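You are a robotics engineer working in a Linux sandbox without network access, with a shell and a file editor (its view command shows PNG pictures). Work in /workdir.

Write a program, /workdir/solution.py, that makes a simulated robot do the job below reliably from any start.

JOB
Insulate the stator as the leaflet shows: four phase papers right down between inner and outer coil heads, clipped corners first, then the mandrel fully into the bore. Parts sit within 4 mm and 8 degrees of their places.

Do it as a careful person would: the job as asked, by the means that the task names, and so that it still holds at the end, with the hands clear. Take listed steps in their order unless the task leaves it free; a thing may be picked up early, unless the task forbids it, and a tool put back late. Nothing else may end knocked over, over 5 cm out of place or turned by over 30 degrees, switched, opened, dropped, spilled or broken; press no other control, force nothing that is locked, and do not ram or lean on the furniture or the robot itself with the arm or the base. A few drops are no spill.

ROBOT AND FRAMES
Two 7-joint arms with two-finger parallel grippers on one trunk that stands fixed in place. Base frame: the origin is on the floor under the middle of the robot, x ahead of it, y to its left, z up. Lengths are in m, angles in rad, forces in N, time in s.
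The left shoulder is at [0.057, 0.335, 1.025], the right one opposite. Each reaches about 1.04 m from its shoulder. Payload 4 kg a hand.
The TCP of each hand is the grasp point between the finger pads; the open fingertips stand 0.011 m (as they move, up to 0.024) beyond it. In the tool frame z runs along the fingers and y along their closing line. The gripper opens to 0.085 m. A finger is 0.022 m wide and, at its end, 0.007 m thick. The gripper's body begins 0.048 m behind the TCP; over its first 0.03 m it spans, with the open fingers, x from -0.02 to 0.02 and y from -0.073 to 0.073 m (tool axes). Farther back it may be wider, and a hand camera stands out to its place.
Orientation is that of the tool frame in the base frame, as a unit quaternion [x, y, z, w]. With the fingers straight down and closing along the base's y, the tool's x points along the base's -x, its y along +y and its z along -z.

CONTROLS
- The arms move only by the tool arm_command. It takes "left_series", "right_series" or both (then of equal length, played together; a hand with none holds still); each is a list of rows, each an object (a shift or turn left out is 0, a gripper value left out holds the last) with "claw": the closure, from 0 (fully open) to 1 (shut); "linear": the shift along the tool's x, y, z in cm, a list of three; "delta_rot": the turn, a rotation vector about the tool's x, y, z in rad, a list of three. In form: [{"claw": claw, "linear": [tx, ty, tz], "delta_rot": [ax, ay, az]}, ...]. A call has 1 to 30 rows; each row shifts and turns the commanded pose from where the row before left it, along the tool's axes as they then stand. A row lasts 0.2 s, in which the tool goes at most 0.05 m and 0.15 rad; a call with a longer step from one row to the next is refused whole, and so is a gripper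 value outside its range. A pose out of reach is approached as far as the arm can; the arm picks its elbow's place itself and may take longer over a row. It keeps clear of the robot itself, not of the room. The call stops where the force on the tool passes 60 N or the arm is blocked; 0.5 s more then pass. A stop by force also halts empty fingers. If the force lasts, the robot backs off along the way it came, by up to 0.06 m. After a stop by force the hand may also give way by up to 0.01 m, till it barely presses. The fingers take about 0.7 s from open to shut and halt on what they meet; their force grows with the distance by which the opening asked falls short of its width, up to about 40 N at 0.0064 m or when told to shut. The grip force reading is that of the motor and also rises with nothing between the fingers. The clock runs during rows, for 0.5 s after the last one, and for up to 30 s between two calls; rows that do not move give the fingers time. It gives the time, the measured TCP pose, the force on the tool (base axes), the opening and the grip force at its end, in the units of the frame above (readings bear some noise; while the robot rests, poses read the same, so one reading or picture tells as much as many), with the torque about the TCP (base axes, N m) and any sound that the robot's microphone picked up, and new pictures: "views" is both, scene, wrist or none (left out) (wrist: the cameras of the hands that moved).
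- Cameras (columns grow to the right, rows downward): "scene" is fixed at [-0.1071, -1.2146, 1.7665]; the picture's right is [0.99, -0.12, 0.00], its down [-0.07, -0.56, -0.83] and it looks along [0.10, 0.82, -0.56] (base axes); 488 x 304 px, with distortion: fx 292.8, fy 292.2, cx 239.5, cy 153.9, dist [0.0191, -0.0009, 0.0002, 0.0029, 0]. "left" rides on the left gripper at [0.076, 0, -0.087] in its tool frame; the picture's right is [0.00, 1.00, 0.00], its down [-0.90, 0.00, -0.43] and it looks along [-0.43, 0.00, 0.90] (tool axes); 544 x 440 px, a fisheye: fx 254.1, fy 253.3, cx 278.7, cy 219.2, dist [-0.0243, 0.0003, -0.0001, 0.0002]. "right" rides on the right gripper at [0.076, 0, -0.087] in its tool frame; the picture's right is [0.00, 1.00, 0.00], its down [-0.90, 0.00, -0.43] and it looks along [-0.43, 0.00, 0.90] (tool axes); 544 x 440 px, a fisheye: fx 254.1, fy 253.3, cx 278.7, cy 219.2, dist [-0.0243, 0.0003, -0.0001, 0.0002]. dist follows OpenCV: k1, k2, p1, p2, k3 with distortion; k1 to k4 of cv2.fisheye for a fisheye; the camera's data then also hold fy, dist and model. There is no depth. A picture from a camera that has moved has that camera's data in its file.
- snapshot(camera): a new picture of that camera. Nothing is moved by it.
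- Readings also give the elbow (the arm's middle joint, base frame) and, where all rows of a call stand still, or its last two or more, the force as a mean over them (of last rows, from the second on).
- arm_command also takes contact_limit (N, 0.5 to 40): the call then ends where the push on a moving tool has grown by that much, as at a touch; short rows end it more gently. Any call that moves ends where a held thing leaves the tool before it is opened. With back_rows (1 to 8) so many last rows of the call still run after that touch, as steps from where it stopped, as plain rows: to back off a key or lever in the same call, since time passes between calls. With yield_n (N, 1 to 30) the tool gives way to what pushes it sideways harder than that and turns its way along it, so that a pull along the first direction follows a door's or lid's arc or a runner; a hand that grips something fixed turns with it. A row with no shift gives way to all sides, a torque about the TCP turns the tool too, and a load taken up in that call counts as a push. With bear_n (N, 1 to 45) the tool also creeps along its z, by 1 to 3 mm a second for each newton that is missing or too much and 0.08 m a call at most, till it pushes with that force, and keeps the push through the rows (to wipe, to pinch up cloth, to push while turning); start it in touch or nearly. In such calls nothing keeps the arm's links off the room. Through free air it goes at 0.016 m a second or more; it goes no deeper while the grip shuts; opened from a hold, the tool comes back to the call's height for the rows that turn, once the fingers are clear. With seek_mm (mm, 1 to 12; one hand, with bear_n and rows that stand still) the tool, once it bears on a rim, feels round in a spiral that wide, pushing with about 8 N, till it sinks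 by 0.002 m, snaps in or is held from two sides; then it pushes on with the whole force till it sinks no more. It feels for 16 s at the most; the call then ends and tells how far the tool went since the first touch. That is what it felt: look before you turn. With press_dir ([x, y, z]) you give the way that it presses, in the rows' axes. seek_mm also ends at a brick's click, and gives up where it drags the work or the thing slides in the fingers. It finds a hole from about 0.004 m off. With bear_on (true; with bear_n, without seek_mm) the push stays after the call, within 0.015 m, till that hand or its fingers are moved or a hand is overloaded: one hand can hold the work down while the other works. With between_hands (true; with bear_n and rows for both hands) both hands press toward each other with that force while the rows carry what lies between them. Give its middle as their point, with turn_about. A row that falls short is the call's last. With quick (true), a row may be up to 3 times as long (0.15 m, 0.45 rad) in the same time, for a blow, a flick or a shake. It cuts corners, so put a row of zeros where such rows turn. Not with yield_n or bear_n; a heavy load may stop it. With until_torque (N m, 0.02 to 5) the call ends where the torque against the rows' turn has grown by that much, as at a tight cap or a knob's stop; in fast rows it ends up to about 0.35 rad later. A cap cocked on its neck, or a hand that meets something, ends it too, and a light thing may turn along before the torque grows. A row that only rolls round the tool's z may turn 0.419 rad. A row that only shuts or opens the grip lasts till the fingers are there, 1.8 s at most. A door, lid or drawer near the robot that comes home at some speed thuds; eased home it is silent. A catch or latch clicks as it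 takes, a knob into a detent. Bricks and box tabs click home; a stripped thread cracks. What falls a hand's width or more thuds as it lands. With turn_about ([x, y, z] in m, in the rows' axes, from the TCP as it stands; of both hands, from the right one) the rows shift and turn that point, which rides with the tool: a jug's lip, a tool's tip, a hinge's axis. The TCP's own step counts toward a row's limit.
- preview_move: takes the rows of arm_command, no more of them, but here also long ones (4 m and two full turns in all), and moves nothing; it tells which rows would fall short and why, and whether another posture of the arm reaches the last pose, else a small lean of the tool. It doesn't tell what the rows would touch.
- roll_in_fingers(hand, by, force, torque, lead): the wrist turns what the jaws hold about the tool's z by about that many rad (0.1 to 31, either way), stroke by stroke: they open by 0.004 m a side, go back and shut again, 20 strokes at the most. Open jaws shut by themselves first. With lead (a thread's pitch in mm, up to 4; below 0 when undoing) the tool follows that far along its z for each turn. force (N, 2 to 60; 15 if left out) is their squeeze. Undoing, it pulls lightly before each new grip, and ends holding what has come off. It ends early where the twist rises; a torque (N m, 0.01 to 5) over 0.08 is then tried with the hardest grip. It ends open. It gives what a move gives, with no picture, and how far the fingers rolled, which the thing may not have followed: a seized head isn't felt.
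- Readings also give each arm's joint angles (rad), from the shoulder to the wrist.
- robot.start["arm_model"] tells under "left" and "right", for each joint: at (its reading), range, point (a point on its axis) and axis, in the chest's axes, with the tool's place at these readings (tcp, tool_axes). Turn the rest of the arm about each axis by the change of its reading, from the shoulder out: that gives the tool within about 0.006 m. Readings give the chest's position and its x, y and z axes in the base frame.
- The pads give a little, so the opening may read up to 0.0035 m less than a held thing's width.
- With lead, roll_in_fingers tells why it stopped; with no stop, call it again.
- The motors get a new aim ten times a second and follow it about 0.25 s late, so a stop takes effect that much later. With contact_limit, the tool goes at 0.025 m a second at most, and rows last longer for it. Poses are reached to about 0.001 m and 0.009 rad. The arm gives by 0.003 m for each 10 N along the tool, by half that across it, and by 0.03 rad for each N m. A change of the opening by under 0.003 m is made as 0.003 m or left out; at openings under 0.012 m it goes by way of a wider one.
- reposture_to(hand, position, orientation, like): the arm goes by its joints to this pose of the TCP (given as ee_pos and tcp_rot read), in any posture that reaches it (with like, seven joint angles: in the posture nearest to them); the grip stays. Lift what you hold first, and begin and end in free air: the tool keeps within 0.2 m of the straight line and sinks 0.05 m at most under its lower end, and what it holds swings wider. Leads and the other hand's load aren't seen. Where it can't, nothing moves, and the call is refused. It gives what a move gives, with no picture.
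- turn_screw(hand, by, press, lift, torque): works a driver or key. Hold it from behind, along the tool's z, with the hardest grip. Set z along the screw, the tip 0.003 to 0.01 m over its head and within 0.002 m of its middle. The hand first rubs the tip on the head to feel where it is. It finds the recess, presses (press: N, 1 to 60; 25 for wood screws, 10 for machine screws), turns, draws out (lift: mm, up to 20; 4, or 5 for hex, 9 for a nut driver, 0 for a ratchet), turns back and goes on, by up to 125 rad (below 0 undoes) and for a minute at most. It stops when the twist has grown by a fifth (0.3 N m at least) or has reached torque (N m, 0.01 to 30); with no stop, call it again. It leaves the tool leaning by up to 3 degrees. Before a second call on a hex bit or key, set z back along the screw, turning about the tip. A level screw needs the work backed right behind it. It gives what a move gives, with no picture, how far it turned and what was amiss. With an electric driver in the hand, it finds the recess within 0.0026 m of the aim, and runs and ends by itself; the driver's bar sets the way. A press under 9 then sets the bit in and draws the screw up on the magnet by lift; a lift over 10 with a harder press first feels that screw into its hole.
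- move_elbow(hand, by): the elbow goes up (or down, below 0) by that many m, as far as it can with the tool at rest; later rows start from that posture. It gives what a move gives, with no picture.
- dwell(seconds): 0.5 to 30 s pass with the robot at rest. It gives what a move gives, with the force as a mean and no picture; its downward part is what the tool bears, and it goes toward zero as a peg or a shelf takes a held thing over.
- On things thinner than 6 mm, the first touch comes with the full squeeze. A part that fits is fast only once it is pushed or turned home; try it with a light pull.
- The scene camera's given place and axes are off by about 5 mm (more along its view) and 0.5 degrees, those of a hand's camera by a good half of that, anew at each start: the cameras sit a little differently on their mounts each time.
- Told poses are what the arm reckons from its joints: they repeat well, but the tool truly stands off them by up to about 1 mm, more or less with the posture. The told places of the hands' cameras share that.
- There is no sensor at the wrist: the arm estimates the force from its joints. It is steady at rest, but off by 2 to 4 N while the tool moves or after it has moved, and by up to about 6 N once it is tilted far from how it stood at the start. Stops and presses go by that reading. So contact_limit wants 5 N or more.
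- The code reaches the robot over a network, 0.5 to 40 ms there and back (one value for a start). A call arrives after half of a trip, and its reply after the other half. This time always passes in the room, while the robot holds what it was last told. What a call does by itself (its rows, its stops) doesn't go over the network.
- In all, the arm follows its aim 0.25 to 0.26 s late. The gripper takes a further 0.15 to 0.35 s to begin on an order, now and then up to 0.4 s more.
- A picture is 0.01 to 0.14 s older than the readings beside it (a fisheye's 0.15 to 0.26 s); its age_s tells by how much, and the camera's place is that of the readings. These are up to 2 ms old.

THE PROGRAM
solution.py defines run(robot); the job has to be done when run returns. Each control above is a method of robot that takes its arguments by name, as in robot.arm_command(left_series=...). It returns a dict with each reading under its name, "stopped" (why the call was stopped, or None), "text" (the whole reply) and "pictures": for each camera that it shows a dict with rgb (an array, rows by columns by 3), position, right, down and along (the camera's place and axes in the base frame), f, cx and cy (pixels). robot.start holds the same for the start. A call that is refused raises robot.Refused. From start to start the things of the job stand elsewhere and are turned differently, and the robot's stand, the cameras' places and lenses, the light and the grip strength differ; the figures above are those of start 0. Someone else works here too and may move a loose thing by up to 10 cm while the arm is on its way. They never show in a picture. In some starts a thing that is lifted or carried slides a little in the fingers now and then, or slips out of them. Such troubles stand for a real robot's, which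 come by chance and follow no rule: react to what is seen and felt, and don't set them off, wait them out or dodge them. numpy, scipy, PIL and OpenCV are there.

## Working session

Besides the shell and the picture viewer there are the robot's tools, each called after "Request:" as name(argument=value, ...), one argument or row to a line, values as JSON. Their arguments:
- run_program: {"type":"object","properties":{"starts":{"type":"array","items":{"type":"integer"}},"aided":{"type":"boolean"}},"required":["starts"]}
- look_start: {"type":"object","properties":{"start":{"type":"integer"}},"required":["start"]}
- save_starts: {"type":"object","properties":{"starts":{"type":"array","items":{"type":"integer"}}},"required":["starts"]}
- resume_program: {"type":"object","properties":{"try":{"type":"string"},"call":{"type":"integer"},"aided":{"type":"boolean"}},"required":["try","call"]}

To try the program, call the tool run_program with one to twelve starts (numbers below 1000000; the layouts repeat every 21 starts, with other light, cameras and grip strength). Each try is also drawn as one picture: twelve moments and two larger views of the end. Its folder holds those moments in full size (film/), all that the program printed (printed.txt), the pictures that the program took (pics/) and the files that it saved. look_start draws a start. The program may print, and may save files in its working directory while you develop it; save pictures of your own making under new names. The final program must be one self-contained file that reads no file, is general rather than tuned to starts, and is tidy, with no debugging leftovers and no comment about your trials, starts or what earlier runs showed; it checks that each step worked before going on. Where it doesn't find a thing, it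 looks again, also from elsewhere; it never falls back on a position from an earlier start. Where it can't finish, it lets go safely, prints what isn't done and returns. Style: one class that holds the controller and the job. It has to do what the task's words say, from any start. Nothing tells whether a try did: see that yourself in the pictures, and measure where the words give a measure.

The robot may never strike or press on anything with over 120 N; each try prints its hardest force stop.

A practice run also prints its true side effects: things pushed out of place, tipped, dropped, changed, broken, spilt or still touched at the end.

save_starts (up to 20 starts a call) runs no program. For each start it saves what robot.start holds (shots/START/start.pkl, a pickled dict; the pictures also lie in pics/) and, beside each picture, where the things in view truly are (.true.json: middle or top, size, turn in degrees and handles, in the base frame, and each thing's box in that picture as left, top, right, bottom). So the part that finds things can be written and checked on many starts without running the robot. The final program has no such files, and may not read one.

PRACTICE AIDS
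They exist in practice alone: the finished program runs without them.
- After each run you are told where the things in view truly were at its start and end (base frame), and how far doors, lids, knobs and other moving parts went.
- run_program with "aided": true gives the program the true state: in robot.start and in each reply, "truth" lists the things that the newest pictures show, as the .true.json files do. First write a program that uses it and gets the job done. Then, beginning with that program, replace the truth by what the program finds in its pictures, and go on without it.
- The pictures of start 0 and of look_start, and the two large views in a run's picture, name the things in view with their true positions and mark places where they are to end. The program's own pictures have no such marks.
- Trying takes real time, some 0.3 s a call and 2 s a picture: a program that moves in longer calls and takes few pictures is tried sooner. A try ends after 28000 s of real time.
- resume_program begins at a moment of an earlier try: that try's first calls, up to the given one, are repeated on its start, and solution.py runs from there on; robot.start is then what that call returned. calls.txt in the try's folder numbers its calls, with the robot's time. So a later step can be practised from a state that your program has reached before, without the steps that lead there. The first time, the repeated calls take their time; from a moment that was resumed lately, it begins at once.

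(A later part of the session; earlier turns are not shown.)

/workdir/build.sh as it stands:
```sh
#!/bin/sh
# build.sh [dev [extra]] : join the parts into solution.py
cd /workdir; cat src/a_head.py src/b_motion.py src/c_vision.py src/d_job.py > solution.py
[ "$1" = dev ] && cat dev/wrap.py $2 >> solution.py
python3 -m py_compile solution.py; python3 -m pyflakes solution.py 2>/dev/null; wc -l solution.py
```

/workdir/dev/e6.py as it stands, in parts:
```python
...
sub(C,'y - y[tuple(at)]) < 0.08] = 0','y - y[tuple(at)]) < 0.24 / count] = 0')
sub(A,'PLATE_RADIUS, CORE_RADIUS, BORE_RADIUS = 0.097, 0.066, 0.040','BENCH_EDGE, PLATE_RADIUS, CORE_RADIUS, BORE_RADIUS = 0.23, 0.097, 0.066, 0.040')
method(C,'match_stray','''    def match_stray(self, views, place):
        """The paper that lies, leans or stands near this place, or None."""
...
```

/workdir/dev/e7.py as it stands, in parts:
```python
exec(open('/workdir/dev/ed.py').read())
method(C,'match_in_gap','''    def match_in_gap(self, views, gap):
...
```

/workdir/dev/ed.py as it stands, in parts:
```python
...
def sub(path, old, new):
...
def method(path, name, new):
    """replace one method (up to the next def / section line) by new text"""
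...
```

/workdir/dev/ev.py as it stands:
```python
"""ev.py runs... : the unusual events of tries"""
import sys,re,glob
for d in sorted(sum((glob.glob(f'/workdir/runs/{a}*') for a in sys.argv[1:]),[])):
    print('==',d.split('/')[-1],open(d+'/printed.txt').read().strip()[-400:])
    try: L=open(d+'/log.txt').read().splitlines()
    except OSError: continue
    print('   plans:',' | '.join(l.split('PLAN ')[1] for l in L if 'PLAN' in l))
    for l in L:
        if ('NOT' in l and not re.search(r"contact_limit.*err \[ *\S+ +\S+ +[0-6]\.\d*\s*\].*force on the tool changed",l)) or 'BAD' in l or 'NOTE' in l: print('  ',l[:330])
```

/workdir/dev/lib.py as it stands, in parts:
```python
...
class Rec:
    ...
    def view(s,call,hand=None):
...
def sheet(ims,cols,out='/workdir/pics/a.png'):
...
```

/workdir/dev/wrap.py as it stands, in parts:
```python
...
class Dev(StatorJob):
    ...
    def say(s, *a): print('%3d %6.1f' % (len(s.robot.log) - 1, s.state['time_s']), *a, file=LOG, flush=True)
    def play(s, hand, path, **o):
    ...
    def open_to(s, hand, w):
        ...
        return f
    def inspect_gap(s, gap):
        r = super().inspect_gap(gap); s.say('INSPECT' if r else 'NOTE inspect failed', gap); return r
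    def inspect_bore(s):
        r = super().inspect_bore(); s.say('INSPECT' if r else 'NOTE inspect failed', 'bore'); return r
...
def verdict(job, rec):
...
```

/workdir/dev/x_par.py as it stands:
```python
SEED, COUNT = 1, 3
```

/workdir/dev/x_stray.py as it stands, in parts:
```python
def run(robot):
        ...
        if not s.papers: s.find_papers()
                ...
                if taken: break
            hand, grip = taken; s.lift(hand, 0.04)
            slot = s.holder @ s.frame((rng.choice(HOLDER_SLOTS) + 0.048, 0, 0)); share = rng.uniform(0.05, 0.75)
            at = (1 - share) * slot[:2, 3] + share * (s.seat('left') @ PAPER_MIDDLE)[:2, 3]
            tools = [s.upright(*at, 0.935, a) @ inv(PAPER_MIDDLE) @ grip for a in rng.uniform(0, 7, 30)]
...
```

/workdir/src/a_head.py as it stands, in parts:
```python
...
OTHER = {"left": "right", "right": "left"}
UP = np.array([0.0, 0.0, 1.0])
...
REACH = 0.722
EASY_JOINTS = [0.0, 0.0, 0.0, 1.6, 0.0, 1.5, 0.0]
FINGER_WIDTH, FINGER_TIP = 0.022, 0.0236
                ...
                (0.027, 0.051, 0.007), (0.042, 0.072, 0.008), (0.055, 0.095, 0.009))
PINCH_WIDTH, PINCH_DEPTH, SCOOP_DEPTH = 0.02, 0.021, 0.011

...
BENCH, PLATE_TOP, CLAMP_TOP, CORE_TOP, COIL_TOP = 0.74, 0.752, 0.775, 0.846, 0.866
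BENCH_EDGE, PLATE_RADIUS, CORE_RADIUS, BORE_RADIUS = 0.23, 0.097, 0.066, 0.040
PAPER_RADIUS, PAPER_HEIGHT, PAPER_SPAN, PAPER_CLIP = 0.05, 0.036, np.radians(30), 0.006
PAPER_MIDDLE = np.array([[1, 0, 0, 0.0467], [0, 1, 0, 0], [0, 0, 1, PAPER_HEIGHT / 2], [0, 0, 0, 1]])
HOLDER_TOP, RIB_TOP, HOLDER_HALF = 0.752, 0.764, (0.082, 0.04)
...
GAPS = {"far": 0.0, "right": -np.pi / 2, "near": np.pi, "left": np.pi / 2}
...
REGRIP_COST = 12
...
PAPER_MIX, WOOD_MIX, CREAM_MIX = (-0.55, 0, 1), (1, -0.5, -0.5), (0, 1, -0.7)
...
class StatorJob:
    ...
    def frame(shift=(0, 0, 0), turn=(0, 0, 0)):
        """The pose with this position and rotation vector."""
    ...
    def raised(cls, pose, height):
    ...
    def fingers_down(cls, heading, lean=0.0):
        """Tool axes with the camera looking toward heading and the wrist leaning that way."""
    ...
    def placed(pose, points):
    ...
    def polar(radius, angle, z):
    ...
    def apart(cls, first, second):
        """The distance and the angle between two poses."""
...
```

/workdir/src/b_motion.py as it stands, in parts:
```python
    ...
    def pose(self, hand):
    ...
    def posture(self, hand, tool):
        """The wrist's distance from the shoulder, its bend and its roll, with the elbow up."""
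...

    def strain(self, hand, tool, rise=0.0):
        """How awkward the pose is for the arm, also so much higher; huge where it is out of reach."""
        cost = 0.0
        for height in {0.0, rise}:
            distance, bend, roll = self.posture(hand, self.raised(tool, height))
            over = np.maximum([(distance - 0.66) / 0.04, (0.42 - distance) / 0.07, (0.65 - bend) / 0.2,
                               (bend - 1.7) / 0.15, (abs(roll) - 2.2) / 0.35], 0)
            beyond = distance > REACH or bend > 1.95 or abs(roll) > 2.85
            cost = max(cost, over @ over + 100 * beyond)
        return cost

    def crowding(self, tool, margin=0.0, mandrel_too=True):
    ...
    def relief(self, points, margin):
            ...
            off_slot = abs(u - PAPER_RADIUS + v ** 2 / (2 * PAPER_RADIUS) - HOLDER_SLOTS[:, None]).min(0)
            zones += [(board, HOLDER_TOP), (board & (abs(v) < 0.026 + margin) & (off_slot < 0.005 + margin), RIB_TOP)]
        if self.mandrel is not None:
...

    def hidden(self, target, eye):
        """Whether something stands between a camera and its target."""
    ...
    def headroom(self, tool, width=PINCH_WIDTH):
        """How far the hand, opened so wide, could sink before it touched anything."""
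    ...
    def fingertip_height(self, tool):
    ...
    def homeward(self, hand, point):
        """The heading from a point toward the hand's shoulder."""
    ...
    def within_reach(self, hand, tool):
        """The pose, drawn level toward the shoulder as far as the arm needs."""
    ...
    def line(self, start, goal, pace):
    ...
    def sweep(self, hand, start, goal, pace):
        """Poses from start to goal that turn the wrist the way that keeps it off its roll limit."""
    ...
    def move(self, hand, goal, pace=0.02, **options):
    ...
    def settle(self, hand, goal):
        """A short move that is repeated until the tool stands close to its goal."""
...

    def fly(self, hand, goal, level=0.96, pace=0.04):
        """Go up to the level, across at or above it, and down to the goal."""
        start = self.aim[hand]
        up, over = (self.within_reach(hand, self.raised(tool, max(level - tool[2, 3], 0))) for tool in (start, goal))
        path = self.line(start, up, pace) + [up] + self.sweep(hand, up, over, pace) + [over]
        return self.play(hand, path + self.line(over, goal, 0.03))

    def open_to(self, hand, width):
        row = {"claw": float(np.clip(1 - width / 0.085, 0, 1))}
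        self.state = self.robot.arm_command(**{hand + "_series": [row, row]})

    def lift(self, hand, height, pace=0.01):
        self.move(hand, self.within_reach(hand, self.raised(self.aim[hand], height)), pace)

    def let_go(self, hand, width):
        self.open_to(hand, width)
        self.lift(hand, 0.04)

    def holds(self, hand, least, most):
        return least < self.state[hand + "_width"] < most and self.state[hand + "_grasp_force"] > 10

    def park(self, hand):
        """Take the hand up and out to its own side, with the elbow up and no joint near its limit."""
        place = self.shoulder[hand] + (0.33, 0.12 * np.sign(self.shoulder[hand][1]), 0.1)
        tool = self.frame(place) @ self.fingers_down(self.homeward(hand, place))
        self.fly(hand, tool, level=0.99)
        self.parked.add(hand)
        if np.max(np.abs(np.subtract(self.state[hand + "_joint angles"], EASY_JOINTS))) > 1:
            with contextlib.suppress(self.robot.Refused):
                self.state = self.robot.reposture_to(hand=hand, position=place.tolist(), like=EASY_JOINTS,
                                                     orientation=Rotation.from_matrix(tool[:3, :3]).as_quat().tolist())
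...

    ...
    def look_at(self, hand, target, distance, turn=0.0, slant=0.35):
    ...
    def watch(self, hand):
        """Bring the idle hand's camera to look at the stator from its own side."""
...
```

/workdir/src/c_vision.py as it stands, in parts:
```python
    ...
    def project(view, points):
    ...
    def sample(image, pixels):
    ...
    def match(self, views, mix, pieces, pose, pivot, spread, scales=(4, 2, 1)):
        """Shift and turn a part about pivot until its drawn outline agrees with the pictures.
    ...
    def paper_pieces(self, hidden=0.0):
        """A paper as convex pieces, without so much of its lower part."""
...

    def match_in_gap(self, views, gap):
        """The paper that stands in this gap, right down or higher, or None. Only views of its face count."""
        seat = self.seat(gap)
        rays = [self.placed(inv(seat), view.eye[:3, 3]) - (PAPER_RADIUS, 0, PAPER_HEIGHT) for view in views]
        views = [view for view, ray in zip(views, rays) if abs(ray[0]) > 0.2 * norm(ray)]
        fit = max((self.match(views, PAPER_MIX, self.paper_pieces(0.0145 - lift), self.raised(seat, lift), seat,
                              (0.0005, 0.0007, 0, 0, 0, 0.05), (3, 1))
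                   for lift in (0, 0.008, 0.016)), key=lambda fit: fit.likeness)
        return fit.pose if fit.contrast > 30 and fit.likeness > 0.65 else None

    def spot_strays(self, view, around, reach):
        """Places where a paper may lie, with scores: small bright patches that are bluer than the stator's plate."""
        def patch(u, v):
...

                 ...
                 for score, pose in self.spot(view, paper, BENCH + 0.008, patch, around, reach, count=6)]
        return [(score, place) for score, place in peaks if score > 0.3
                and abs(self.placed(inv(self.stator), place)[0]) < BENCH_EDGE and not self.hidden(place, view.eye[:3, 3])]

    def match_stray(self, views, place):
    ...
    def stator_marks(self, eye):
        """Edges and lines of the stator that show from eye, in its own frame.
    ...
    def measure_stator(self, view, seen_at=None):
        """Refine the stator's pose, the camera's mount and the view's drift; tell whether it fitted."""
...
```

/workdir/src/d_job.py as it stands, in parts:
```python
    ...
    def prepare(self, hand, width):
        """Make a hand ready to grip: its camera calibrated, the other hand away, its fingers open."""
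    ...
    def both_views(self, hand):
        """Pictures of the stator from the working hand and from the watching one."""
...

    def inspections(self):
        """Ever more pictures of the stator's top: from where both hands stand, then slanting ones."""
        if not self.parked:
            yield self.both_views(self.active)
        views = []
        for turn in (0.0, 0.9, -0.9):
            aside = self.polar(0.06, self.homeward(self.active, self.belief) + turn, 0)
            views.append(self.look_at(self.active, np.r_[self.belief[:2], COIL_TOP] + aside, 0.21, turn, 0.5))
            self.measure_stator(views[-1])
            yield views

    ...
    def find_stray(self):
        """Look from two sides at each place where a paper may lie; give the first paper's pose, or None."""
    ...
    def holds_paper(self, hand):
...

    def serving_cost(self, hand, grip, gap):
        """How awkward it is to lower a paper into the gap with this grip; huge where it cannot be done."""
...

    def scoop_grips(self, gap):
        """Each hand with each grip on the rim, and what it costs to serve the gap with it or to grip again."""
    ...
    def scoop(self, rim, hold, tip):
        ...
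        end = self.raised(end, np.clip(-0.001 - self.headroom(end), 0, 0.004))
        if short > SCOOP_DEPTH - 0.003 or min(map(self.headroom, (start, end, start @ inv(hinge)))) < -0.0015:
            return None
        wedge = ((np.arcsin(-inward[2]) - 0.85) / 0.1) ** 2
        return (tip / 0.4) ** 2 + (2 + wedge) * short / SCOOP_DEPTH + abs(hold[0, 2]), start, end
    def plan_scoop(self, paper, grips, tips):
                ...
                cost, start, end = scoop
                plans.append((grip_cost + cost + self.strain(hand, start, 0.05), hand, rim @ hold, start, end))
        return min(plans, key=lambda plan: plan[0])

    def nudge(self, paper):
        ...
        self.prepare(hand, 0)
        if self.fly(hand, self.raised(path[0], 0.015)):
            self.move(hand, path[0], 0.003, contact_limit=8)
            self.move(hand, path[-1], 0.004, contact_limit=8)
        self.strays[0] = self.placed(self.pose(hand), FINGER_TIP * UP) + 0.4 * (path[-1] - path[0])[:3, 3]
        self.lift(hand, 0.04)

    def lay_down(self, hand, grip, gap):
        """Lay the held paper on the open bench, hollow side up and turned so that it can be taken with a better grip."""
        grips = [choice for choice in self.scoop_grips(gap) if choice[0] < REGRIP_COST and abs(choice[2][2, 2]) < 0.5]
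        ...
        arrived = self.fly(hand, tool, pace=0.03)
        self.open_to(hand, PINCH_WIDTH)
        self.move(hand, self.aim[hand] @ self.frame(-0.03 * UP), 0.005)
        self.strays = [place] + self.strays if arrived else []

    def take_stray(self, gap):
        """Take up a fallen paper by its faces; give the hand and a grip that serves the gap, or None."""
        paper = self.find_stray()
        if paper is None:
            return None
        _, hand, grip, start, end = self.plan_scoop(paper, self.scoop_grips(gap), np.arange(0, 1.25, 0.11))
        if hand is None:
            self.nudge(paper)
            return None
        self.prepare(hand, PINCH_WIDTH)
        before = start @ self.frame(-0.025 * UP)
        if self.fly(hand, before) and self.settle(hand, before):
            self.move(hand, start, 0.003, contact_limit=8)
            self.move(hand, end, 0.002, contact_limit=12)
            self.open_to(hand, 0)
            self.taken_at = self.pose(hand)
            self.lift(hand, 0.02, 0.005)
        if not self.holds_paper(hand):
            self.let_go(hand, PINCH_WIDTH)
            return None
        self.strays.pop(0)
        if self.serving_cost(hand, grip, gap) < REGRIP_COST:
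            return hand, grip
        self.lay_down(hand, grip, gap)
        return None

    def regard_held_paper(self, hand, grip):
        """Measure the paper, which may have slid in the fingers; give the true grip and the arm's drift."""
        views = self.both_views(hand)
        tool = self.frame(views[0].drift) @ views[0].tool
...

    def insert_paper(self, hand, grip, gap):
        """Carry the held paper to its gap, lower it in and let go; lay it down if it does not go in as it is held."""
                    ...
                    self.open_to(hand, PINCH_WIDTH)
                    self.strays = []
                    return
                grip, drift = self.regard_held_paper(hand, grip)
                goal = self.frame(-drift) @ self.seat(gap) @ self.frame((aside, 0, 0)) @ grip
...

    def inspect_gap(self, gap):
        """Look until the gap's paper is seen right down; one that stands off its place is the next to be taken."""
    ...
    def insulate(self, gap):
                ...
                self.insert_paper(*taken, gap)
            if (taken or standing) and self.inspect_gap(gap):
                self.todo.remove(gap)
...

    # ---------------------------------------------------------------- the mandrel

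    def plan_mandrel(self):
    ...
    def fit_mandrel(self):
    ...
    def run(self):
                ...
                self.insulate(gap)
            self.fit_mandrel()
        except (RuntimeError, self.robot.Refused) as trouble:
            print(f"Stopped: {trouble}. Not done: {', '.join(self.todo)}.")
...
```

View /workdir/pics/a.png

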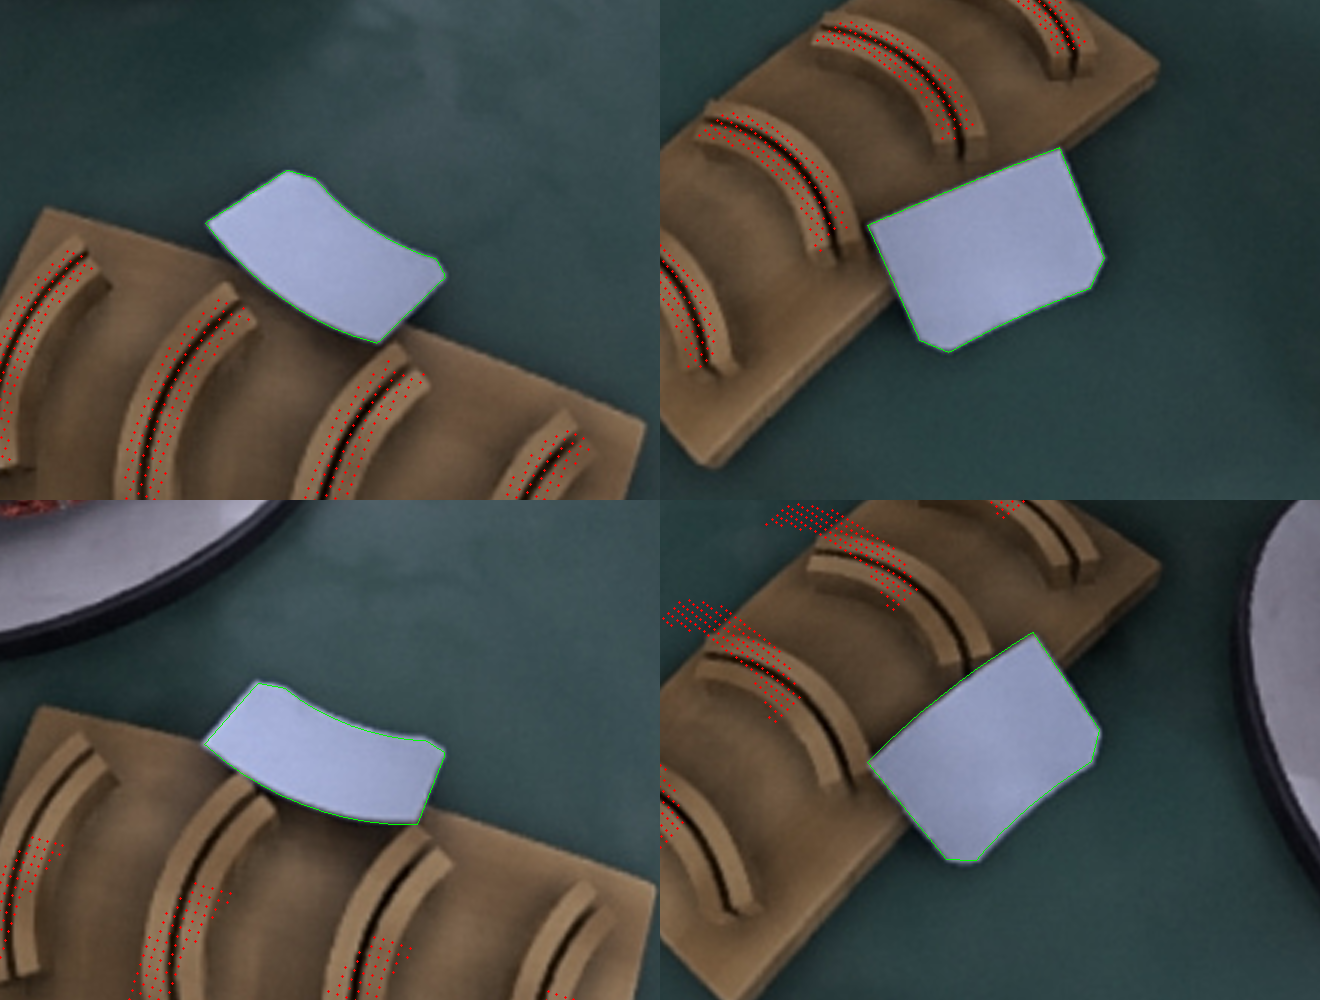

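```bash
cd /workdir && python3 - <<'E'
exec(open('/workdir/dev/lib.py').read())
R=Rec('029_start2'); s=R.job
for c in list(range(513,541)):
    if R.log[c][0] in('arm_command','reposture_to'):
        s.state=R.log[c][2]; T=s.pose('left'); print(c,R.log[c][0][:3],T[:3,3].round(2),T[:3,2].round(1),np.round(s.posture('left',T),2),np.round(s.state['left_joint angles'],1),np.round(s.state['left_elbow'],2))
print([ (m if not isinstance(m,dict) else {k:np.round(v,2).tolist() for k,v in m.items() if k=='range'}) for m in [R.log[0][2]['arm_model']['left']]])
# lowest elbows over all recent runs
out=[]
for d in sorted(glob.glob('/workdir/runs/02[01689]_*')):
    try: R=Rec(d)
    except Exception: continue
    s=R.job
    for c,l in enumerate(R.log):
        if l[0]=='arm_command':
            h='left' if 'left_series' in l[1] else 'right'; s.state=l[2]
            out.append((l[2][h+'_elbow'][2],d[-11:],c,h,np.round(s.posture(h,s.pose(h)),2),np.round(l[2][h+'_joint angles'],1)))
seen=set()
for o in sorted(out,key=lambda o:o[0]):
    if (o[1],o[2]//20) not in seen and len(seen)<16: print(*o); seen.add((o[1],o[2]//20))
E
```

```text
513 arm [0.38 0.1  0.97] [ 0.1 -0.1 -1. ] [0.42 0.85 0.  ] [-0.1  0.3 -0.8  1.9  0.3  0.9 -0.3] [0.16 0.34 1.43]
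516 arm [0.64 0.14 0.95] [ 0.3 -0.1 -0.9] [ 0.55  0.78 -0.  ] [-0.   0.6 -0.6  1.4  0.5  0.8 -0.3] [0.3  0.34 1.37]
519 arm [ 0.42 -0.16  0.95] [ 0.2 -0.3 -0.9] [0.55 0.77 0.  ] [ 0.5  0.7 -0.7  1.5  0.6  0.9 -0.4] [0.28 0.21 1.36]
522 arm [0.61 0.2  0.81] [ 0.1 -0.5 -0.9] [ 0.52  0.81 -1.98] [-0.6  1.1 -1.1  1.6  0.6  0.8  0.9] [0.37 0.55 1.2 ]
525 arm [0.55 0.09 0.83] [ 0.3  0.  -1. ] [0.49 0.58 0.89] [ 0.3  0.7 -0.3  1.7  0.6  0.7 -1.2] [0.32 0.25 1.35]
528 arm [0.55 0.1  0.83] [ 0.3  0.  -1. ] [0.49 0.58 0.88] [ 0.3  0.7 -0.3  1.7  0.6  0.7 -1.2] [0.32 0.25 1.35]
529 arm [0.56 0.11 0.96] [ 0.5 -0.3 -0.8] [0.41 0.2  3.02] [ 0.5  0.3  0.2  2.  -0.5  0.2 -2.7] [0.18 0.27 1.42]
530 arm [0.57 0.12 0.83] [ 0.7 -0.4 -0.6] [0.31 0.87 2.22] [-0.4  2.1 -2.   2.3 -0.6 -1.6 -3. ] [0.38 0.5  0.82]
531 arm [0.57 0.12 0.83] [ 0.7 -0.4 -0.6] [0.31 0.87 2.22] [-0.4  2.1 -2.   2.3 -0.6 -1.6 -3. ] [0.38 0.5  0.82]
532 arm [0.57 0.12 0.87] [ 0.7 -0.4 -0.6] [0.31 0.75 2.28] [-0.4  2.  -2.1  2.3 -0.7 -1.7 -3. ] [0.41 0.5  0.86]
533 arm [0.59 0.16 0.94] [ 0.4 -0.5 -0.8] [0.43 0.51 0.98] [-0.6  1.6 -2.1  1.9 -1.4 -1.4 -0. ] [0.4  0.58 1.04]
534 arm [0.6  0.2  0.94] [ 0.1 -0.5 -0.9] [ 0.53  0.97 -1.35] [-0.4  1.7 -2.4  1.5 -1.5 -1.9  3.1] [0.43 0.52 0.98]
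535 arm [0.58 0.19 0.81] [ 0.1 -0.5 -0.9] [ 0.48  0.69 -1.68] [-0.6  1.8 -2.   1.7 -1.5 -1.5  3.1] [0.39 0.57 0.93]
538 arm [0.53 0.07 0.81] [ 0.5  0.2 -0.9] [0.46 0.58 1.96] [ 0.1  1.3 -1.4  1.8 -1.4 -1.6  0.9] [0.46 0.31 1.16]
[{'range': [[-3.05, 3.05], [-2.2, 2.2], [-3.05, 3.05], [0.03, 2.53], [-3.05, 3.05], [-2.04, 2.04], [-3.05, 3.05]]}]
0.818 /029_start2 531 left [0.31 0.87 2.22] [-0.4  2.1 -2.   2.3 -0.6 -1.6 -3. ]
0.9249 /029_start2 913 left [ 0.45  0.87 -0.98] [-0.7  1.8 -1.8  1.8  1.4  1.1 -1.1]
0.939 /029_start2 546 left [ 0.37  0.71 -0.62] [-0.6  1.8 -1.6  2.1 -0.8 -1.1 -0.2]
0.9671 /029_start2 920 left [ 0.45  0.91 -0.83] [-0.7  1.7 -1.8  1.8  1.3  1.1 -1.2]
0.975 /029_start2 594 left [ 0.45  0.88 -1.62] [-0.2  1.7 -2.5  1.8 -1.6 -2.   3.1]
0.975 /029_start2 899 left [ 0.45  0.79 -0.9 ] [-0.6  1.7 -1.7  1.8  1.4  1.  -1.2]
0.9933 /029_start2 873 left [ 0.45  0.73 -2.18] [-0.6  1.7 -1.8  1.8  1.4  1.3  0.4]
1.017 /029_start2 857 left [ 0.46  0.73 -2.16] [-0.6  1.6 -1.7  1.8  1.4  1.3  0.4]
1.0551 /029_start2 833 left [ 0.49  0.93 -0.8 ] [-0.7  1.5 -1.4  1.7  1.   0.9 -0.8]
1.0671 /026_start2 162 left [0.57 1.27 2.33] [ 1.7  1.5  1.4  1.4 -0.3  0.8 -1.3]
1.071 /026_start2 153 left [0.57 1.26 2.33] [ 1.7  1.4  1.4  1.4 -0.3  0.8 -1.3]
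1.0721 021_start55 22 left [ 0.72  1.49 -1.87] [-0.3  1.5 -0.7  0.4 -0.1  1.4  1.7]
1.0721 /026_start2 201 left [0.57 1.27 2.33] [ 1.7  1.4  1.4  1.4 -0.3  0.8 -1.3]
1.0729 /029_start2 805 left [ 0.5   0.99 -0.84] [-0.6  1.5 -1.3  1.7  0.7  0.8 -0.5]
1.074 /026_start2 188 left [0.57 1.26 2.34] [ 1.7  1.4  1.4  1.4 -0.3  0.8 -1.3]
1.076 /029_start1 280 left [ 0.48  0.73 -1.99] [-0.5  1.5 -1.2  1.7 -0.6 -0.4  1.2]
```

```bash
cd /workdir && python3 - <<'E'
exec(open('/workdir/dev/lib.py').read())
R=Rec('029_start2'); s=R.job; ims=[]
print([c for c in R.shots if 660<c<690])
v0=R.view(R.shots[0]); 
for c in R.shots[:8]:
    v=R.view(c)
    if v.hand=='left':
        plate=s.placed(s.stator,s.stator_marks((inv(s.stator)@v.eye)[:3,3])[0][4]); g=np.median(s.sample(v.rgb,s.project(v,plate[None]))[0],0); print(c,g); break
for c in [c for c in R.shots if 660<c<690][:3]:
    v=R.view(c); r,gr,b=(v.rgb/g).transpose(2,0,1); m=(b>1.09*r)&(b>gr)&(b>0.5)
    im=v.raw[...,::-1].copy(); im2=im.copy(); im2[m]=(0,0,255); ims+= [im[:370],im2[:370]]
sheet(ims[::2]+ims[1::2],3)
E
```

```text
[661, 670, 673, 676, 679, 682, 686]
7 [127.7154 124.9646 140.6564]
```

View /workdir/pics/a.png

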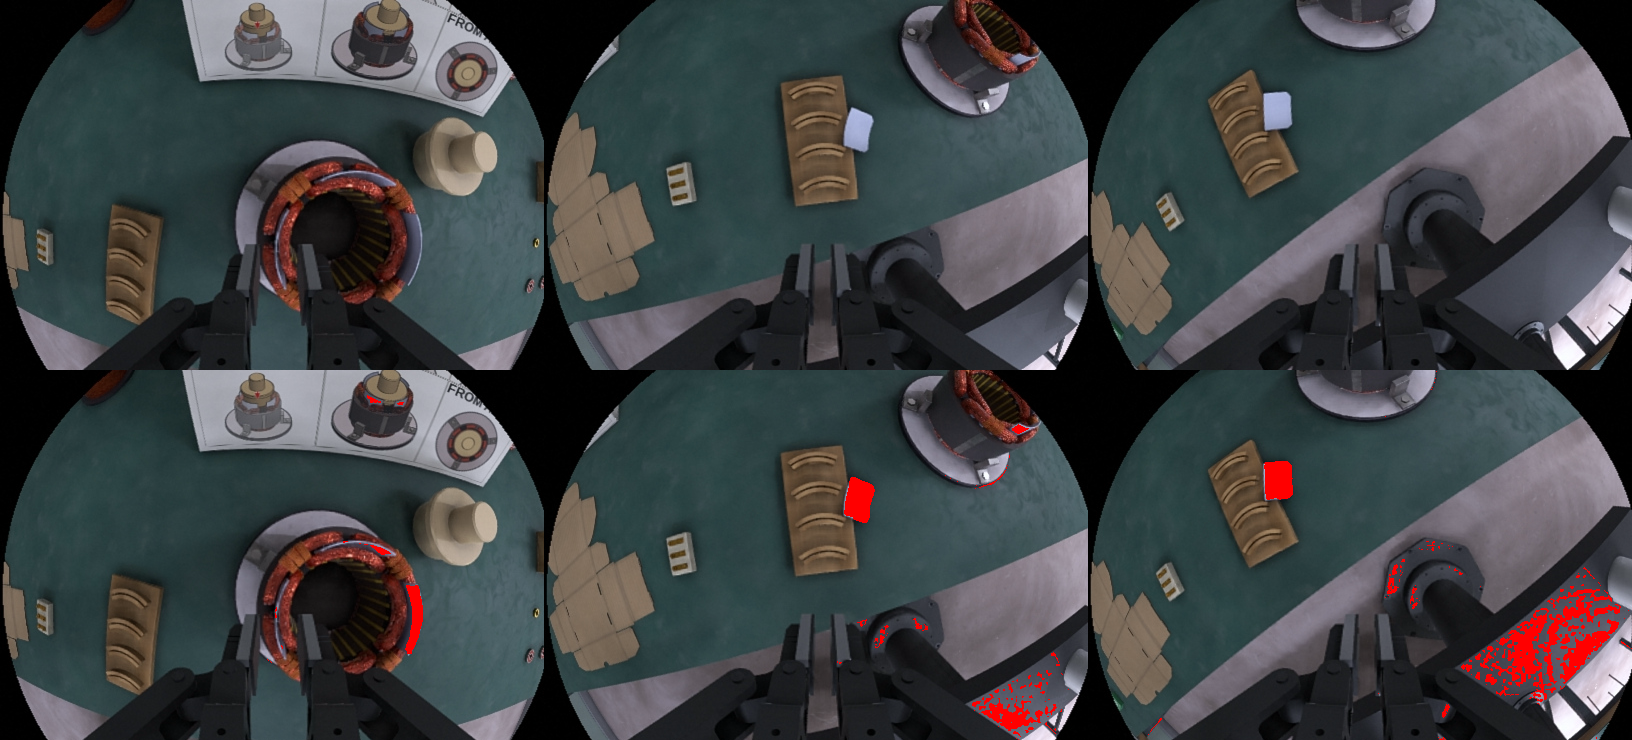

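```bash
cd /workdir && cp -r src dev/src_v3 && cat > dev/e8.py <<'E'
exec(open('/workdir/dev/ed.py').read())
sub(A,'BENCH_EDGE, PLATE_RADIUS, CORE_RADIUS, BORE_RADIUS = 0.23, 0.097, 0.066, 0.040','PLATE_RADIUS, CORE_RADIUS, BORE_RADIUS = 0.097, 0.066, 0.040\nBENCH_EDGE, LEAFLET_FOOT = -0.23, 0.16')
sub(A,'''        self.strays = []
''','''        self.strays = []
        self.misses = []
''')
method(B,'strain','''    def strain(self, hand, tool, rise=0.0):
        """How awkward the pose is for the arm, also so much higher; huge where it is out of reach."""
        cost = 0.0
        for height in {0.0, rise}:
            distance, bend, roll = self.posture(hand, self.raised(tool, height))
            over = np.maximum([(distance - 0.66) / 0.04, (0.46 - distance) / 0.04, (0.65 - bend) / 0.2,
                               (bend - 1.7) / 0.15, (abs(roll) - 2.1) / 0.3], 0)
            beyond = not 0.36 < distance < REACH or bend > 1.95 or abs(roll) > 2.85
            cost = max(cost, over @ over + 100 * beyond)
        return cost
''')
sub(B,'(board & (abs(v) < 0.026 + margin) & (off_slot < 0.005 + margin), RIB_TOP)]','(board & (abs(v) < 0.033 + margin) & (off_slot < 0.007 + margin), RIB_TOP)]')
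method(B,'fly','''    def fly(self, hand, goal, level=0.96, pace=0.04):
        """Go up to the level, across at or above it, and down to the goal with the elbow up."""
        start = self.aim[hand]
        up, over = (self.within_reach(hand, self.raised(tool, max(level - tool[2, 3], 0))) for tool in (start, goal))
        arrived = self.play(hand, self.line(start, up, pace) + [up] + self.sweep(hand, up, over, pace))
        if self.state["stopped"]:
            return False
        joints = self.state[hand + "_joint angles"]
        if not arrived or abs(joints[2]) > 1.45 or joints[5] < 0:
            self.lift(hand, 0.05, 0.02)
            self.unwind(hand, self.raised(over, 0.05))
        near = self.apart(self.aim[hand], over)
        return near[0] < 0.07 and near[1] < 0.3 and self.move(hand, goal, 0.03)

    def unwind(self, hand, tool):
        """Go to the pose by the joints, so that the elbow ends up and no joint is near its limit."""
        roll = self.posture(hand, tool)[2] * (1 if hand == "right" else -1)
        with contextlib.suppress(self.robot.Refused):
            self.state = self.robot.reposture_to(hand=hand, position=tool[:3, 3].tolist(), like=EASY_JOINTS + [roll],
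                                                 orientation=Rotation.from_matrix(tool[:3, :3]).as_quat().tolist())
        self.aim[hand] = self.pose(hand)
''')
sub(A,'EASY_JOINTS = [0.0, 0.0, 0.0, 1.6, 0.0, 1.5, 0.0]','EASY_JOINTS = [0.0, 0.0, 0.0, 1.6, 0.0, 1.5]')
method(B,'park','''    def park(self, hand):
        """Take the hand up and out to its own side."""
        place = self.shoulder[hand] + (0.33, 0.12 * np.sign(self.shoulder[hand][1]), 0.1)
        tool = self.frame(place) @ self.fingers_down(self.homeward(hand, place))
        self.fly(hand, tool, level=0.99)
        self.parked.add(hand)
        if np.max(np.abs(np.subtract(self.state[hand + "_joint angles"], EASY_JOINTS + [0]))) > 1:
            self.unwind(hand, tool)
''')
method(C,'match_in_gap','''    def match_in_gap(self, views, gap):
        """The paper that stands in this gap, right down or higher, or None. Only a view of its face proves it."""
        def fitted(views):
            return max((self.match(views, PAPER_MIX, self.paper_pieces(0.0145 - lift), self.raised(seat, lift), seat,
                                   (0.0005, 0.0007, 0, 0, 0, 0.05), (3, 1))
                        for lift in (0, 0.008, 0.016)), key=lambda fit: fit.likeness)

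        seat = self.seat(gap)
        rays = [self.placed(inv(seat), view.eye[:3, 3]) - (PAPER_RADIUS, 0, PAPER_HEIGHT) for view in views]
        proofs = (fitted([view]) for view, ray in zip(views, rays) if abs(ray[0]) > 0.2 * norm(ray))
        return fitted(views).pose if any(fit.contrast > 30 and fit.likeness > 0.65 for fit in proofs) else None
''')
sub(C,'''        return [(score, place) for score, place in peaks if score > 0.3
                and abs(self.placed(inv(self.stator), place)[0]) < BENCH_EDGE and not self.hidden(place, view.eye[:3, 3])]
''','''        return [(score, place) for score, place in peaks if score > 0.3 and not self.hidden(place, view.eye[:3, 3])
                and BENCH_EDGE < self.placed(inv(self.stator), place)[0] < LEAFLET_FOOT]
''')
method(D,'inspections','''    def inspections(self):
        """Ever more pictures of the stator's top: from where both hands stand, then slanting ones."""
        views = [] if self.parked else self.both_views(self.active)
        yield views
        for turn in (0.9, -0.9, 0.0):
            aside = self.polar(0.06, self.homeward(self.active, self.belief) + turn, 0)
            views.append(self.look_at(self.active, np.r_[self.belief[:2], COIL_TOP] + aside, 0.21, turn, 0.5))
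            self.measure_stator(views[-1])
            yield views
''')
method(D,'serving_cost','''    def release_height(self, grip):
        """How far above its seat a paper is let go so that the fingers clear the coils and the next paper."""
        slope = -grip[2, 2] / norm(grip[:2, 2])
        return max(COIL_TOP - CORE_TOP, PAPER_HEIGHT - 0.018 * slope) + 0.002 - self.fingertip_height(grip)

    def serving_cost(self, hand, grip, gap):
        """How awkward it is to lower a paper into the gap with this grip; huge where it cannot be done."""
        if self.release_height(grip) > 0.009:
            return 100.0
        return self.strain(hand, self.seat(gap) @ grip, 0.035) + 2 * (grip[2, 0] < 0)
''')
sub(D,'''        if short > SCOOP_DEPTH - 0.003 or min(map(self.headroom, (start, end, start @ inv(hinge)))) < -0.0015:
            return None
''','''        way = [end] + [start @ self.frame(-back * UP) for back in np.linspace(0, 0.025, 5)]
        if short > SCOOP_DEPTH - 0.003 or any(self.headroom(tool) < -0.0015 for tool in way):
            return None
''')
sub(D,'''                plans.append((grip_cost + cost + self.strain(hand, start, 0.05), hand, rim @ hold, start, end))
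''','''                cost += 8 * sum(self.apart(start, missed)[1] < 0.7 for missed in self.misses)
                plans.append((grip_cost + cost + self.strain(hand, start, 0.1), hand, rim @ hold, start, end))
''')
method(D,'take_stray','''    def take_stray(self, gap):
        """Take up a fallen paper by its faces; give the hand and a grip that serves the gap, or None."""
        paper = self.find_stray()
        if paper is None:
            return None
        _, hand, grip, start, end = self.plan_scoop(paper, self.scoop_grips(gap), np.arange(0, 1.25, 0.11))
        if hand is None or len(self.misses) > 2:
            self.nudge(paper)
            return None
        self.prepare(hand, PINCH_WIDTH)
        before = start @ self.frame(-0.025 * UP)
        if self.fly(hand, before) and self.settle(hand, before):
            self.move(hand, start, 0.003, contact_limit=8)
        if self.apart(self.pose(hand), start)[0] < 0.01:
            self.move(hand, end, 0.002, contact_limit=12)
            self.open_to(hand, 0)
            self.taken_at = self.pose(hand)
            self.lift(hand, 0.02, 0.005)
        if not self.holds_paper(hand):
            self.let_go(hand, PINCH_WIDTH)
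            self.misses.append(start)
            return None
        self.strays.pop(0)
        self.misses = []
        if self.serving_cost(hand, grip, gap) < REGRIP_COST:
            return hand, grip
        self.lay_down(hand, grip, gap)
        return None
''')
sub(D,'''        if self.fly(hand, self.raised(path[0], 0.015)):
            self.move(hand, path[0], 0.003, contact_limit=8)
            self.move(hand, path[-1], 0.004, contact_limit=8)
        self.strays[0] = self.placed(self.pose(hand), FINGER_TIP * UP) + 0.4 * (path[-1] - path[0])[:3, 3]
        self.lift(hand, 0.04)
''','''        if self.fly(hand, self.raised(path[0], 0.015)):
            self.move(hand, path[0], 0.003, contact_limit=8)
        if self.apart(self.pose(hand), path[0])[0] < 0.004:
            self.move(hand, path[-1], 0.004, contact_limit=8)
            self.strays[0] = self.placed(self.pose(hand), FINGER_TIP * UP) + 0.4 * (path[-1] - path[0])[:3, 3]
        self.lift(hand, 0.04)
        self.misses = []
''')
method(D,'insert_paper','''    def aim_paper(self, hand, grip, gap, aside):
        """Line the held paper up above its gap; give the grip as measured and the tool's pose at the seat."""
        for _ in range(3):
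            grip, drift = self.regard_held_paper(hand, grip)
            goal = self.frame(-drift) @ self.seat(gap) @ self.frame((aside, 0, 0)) @ grip
            lined_up = norm(self.pose(hand)[:2, 3] - goal[:2, 3]) < 0.002
            if self.release_height(grip) > 0.015:
                return grip, None
            self.settle(hand, self.within_reach(hand, self.raised(goal, HOVER)))
            if lined_up or not self.holds_paper(hand):
                break
        return grip, goal

    def insert_paper(self, hand, grip, gap):
        """Carry the held paper to its gap, lower it in and let go; lay it down if it does not go in as it is held."""
        self.lift(hand, 0.03, 0.006)
        if self.holds_paper(hand):
            self.fly(hand, self.within_reach(hand, self.raised(self.seat(gap) @ grip, HOVER + 0.015)), pace=0.03)
        if self.holds_paper(hand):
            self.watch(OTHER[hand])
        for aside in (0, 0, 0.0015, -0.0015, 0.003, -0.003):
            if self.holds_paper(hand):
                grip, goal = self.aim_paper(hand, grip, gap, aside)
            if not self.holds_paper(hand) or goal is None:
                break
            height = max(self.release_height(grip), 0)
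            self.move(hand, self.raised(goal, height), 0.002, contact_limit=6)
            if self.pose(hand)[2, 3] - goal[2, 3] < max(0.013, height + 0.002):
                self.let_go(hand, 0.013)
                break
            self.move(hand, self.raised(goal, HOVER), 0.005)
        if self.holds_paper(hand):
            self.lay_down(hand, grip, gap)
        else:
            self.strays = []
''')
sub(A,'PINCH_WIDTH, PINCH_DEPTH, SCOOP_DEPTH = 0.02, 0.021, 0.011','PINCH_WIDTH, PINCH_DEPTH, SCOOP_DEPTH, HOVER = 0.02, 0.021, 0.011, 0.03')
method(D,'inspect_gap','''    def faulty_gap(self, gaps):
        """Look until the papers of these gaps are seen right down; give a gap where that fails, or None.

        A paper that stands off its place in that gap is the next to be taken.
        """
        for views in self.inspections():
            papers = {gap: self.match_in_gap(views, gap) for gap in gaps}
            gaps = [gap for gap, paper in papers.items()
                    if paper is None or self.apart(paper @ PAPER_MIDDLE, self.seat(gap) @ PAPER_MIDDLE)[0] > 0.0028]
            if not gaps:
                return None
        self.papers = [] if papers[gaps[0]] is None else [papers[gaps[0]]]
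        return gaps[0]
''')
sub(D,'if (taken or standing) and self.inspect_gap(gap):','if (taken or standing) and not self.faulty_gap([gap]):')
sub(D,'''    # ---------------------------------------------------------------- the mandrel
''','''    def review_papers(self):
        """Make sure that no paper was shifted by the work on the others."""
        for _ in range(4):
            gap = self.faulty_gap(GAPS)
            if gap is None:
                return
            self.todo.insert(0, gap)
            self.insulate(gap)

    # ---------------------------------------------------------------- the mandrel
''')
sub(D,'''            self.fit_mandrel()
''','''            self.review_papers()
            self.fit_mandrel()
''')
sub(W,'''    def inspect_gap(s, gap):
        r = super().inspect_gap(gap); s.say('INSPECT' if r else 'NOTE inspect failed', gap); return r
''','''    def faulty_gap(s, gaps):
        r = super().faulty_gap(gaps); s.say('NOTE inspect failed' if r else 'INSPECT', r or list(gaps), len(s.papers)); return r
    def unwind(s, hand, tool):
        j = s.state[hand + '_joint angles']; super().unwind(hand, tool)
        s.say('unwind' if tool[2, 3] > 1.1 else 'NOTE unwind', hand, tool[:3, 3].round(2), np.round(s.posture(hand, tool), 1), np.round(j, 1), '->', np.round(s.state[hand + '_joint angles'], 1), np.round(s.apart(tool, s.pose(hand)), 3))
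''')
sub('/workdir/dev/x_stray.py',"            hand, grip = taken; s.lift(hand, 0.04)\n","            hand, grip = taken; s.lift(hand, 0.04)\n            if not s.holds_paper(hand): continue\n")
sub('/workdir/dev/x_stray.py',"    except Exception:\n","        if 'left' not in s.todo: s.review_papers(); out.append(verdict(s, rec))\n    except Exception:\n")
E
python3 dev/e8.py && grep -n "clear_of" src/*.py && echo "SEED, COUNT = 2, 3" > dev/x_par.py; ./build.sh dev "dev/x_par.py dev/x_stray.py"
```

```text
src/b_motion.py:72:    def clear_of(self, height, tool):
src/d_job.py:165:        tool = self.clear_of(self.surround(paper), paper @ grip)
1426 solution.py
```

```bash
cd /workdir && python3 - <<'E'
exec(open('/workdir/dev/ed.py').read())
sub(D,'''        else:
            self.strays = []
''','''        else:
            self.open_to(hand, PINCH_WIDTH)
            self.strays = []
''')
E
cat > dev/evs.sh <<'E'
#!/bin/sh
python3 /workdir/dev/ev.py "$@" | grep -v plans | sed -E "s/ +/ /g; s/ \[[^]]*\] \[[^]]*\] (stopped|$)/ \1/; s/\{'contact_limit': ([0-9]+)\}/cl\1/; s/stopped in row ([0-9]+) \([a-z]+ hand\): the/r\1/; s/NOTE //; s/^ ([0-9]+) [0-9.]+/\1/; s/ z \[.*push.*//; s/force on the tool changed.*/touch/; s/; the commanded.*//" | cut -c1-${W:-170}
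E
chmod +x dev/evs.sh; ./build.sh dev "dev/x_par.py dev/x_stray.py"
```

```text
1427 solution.py
```

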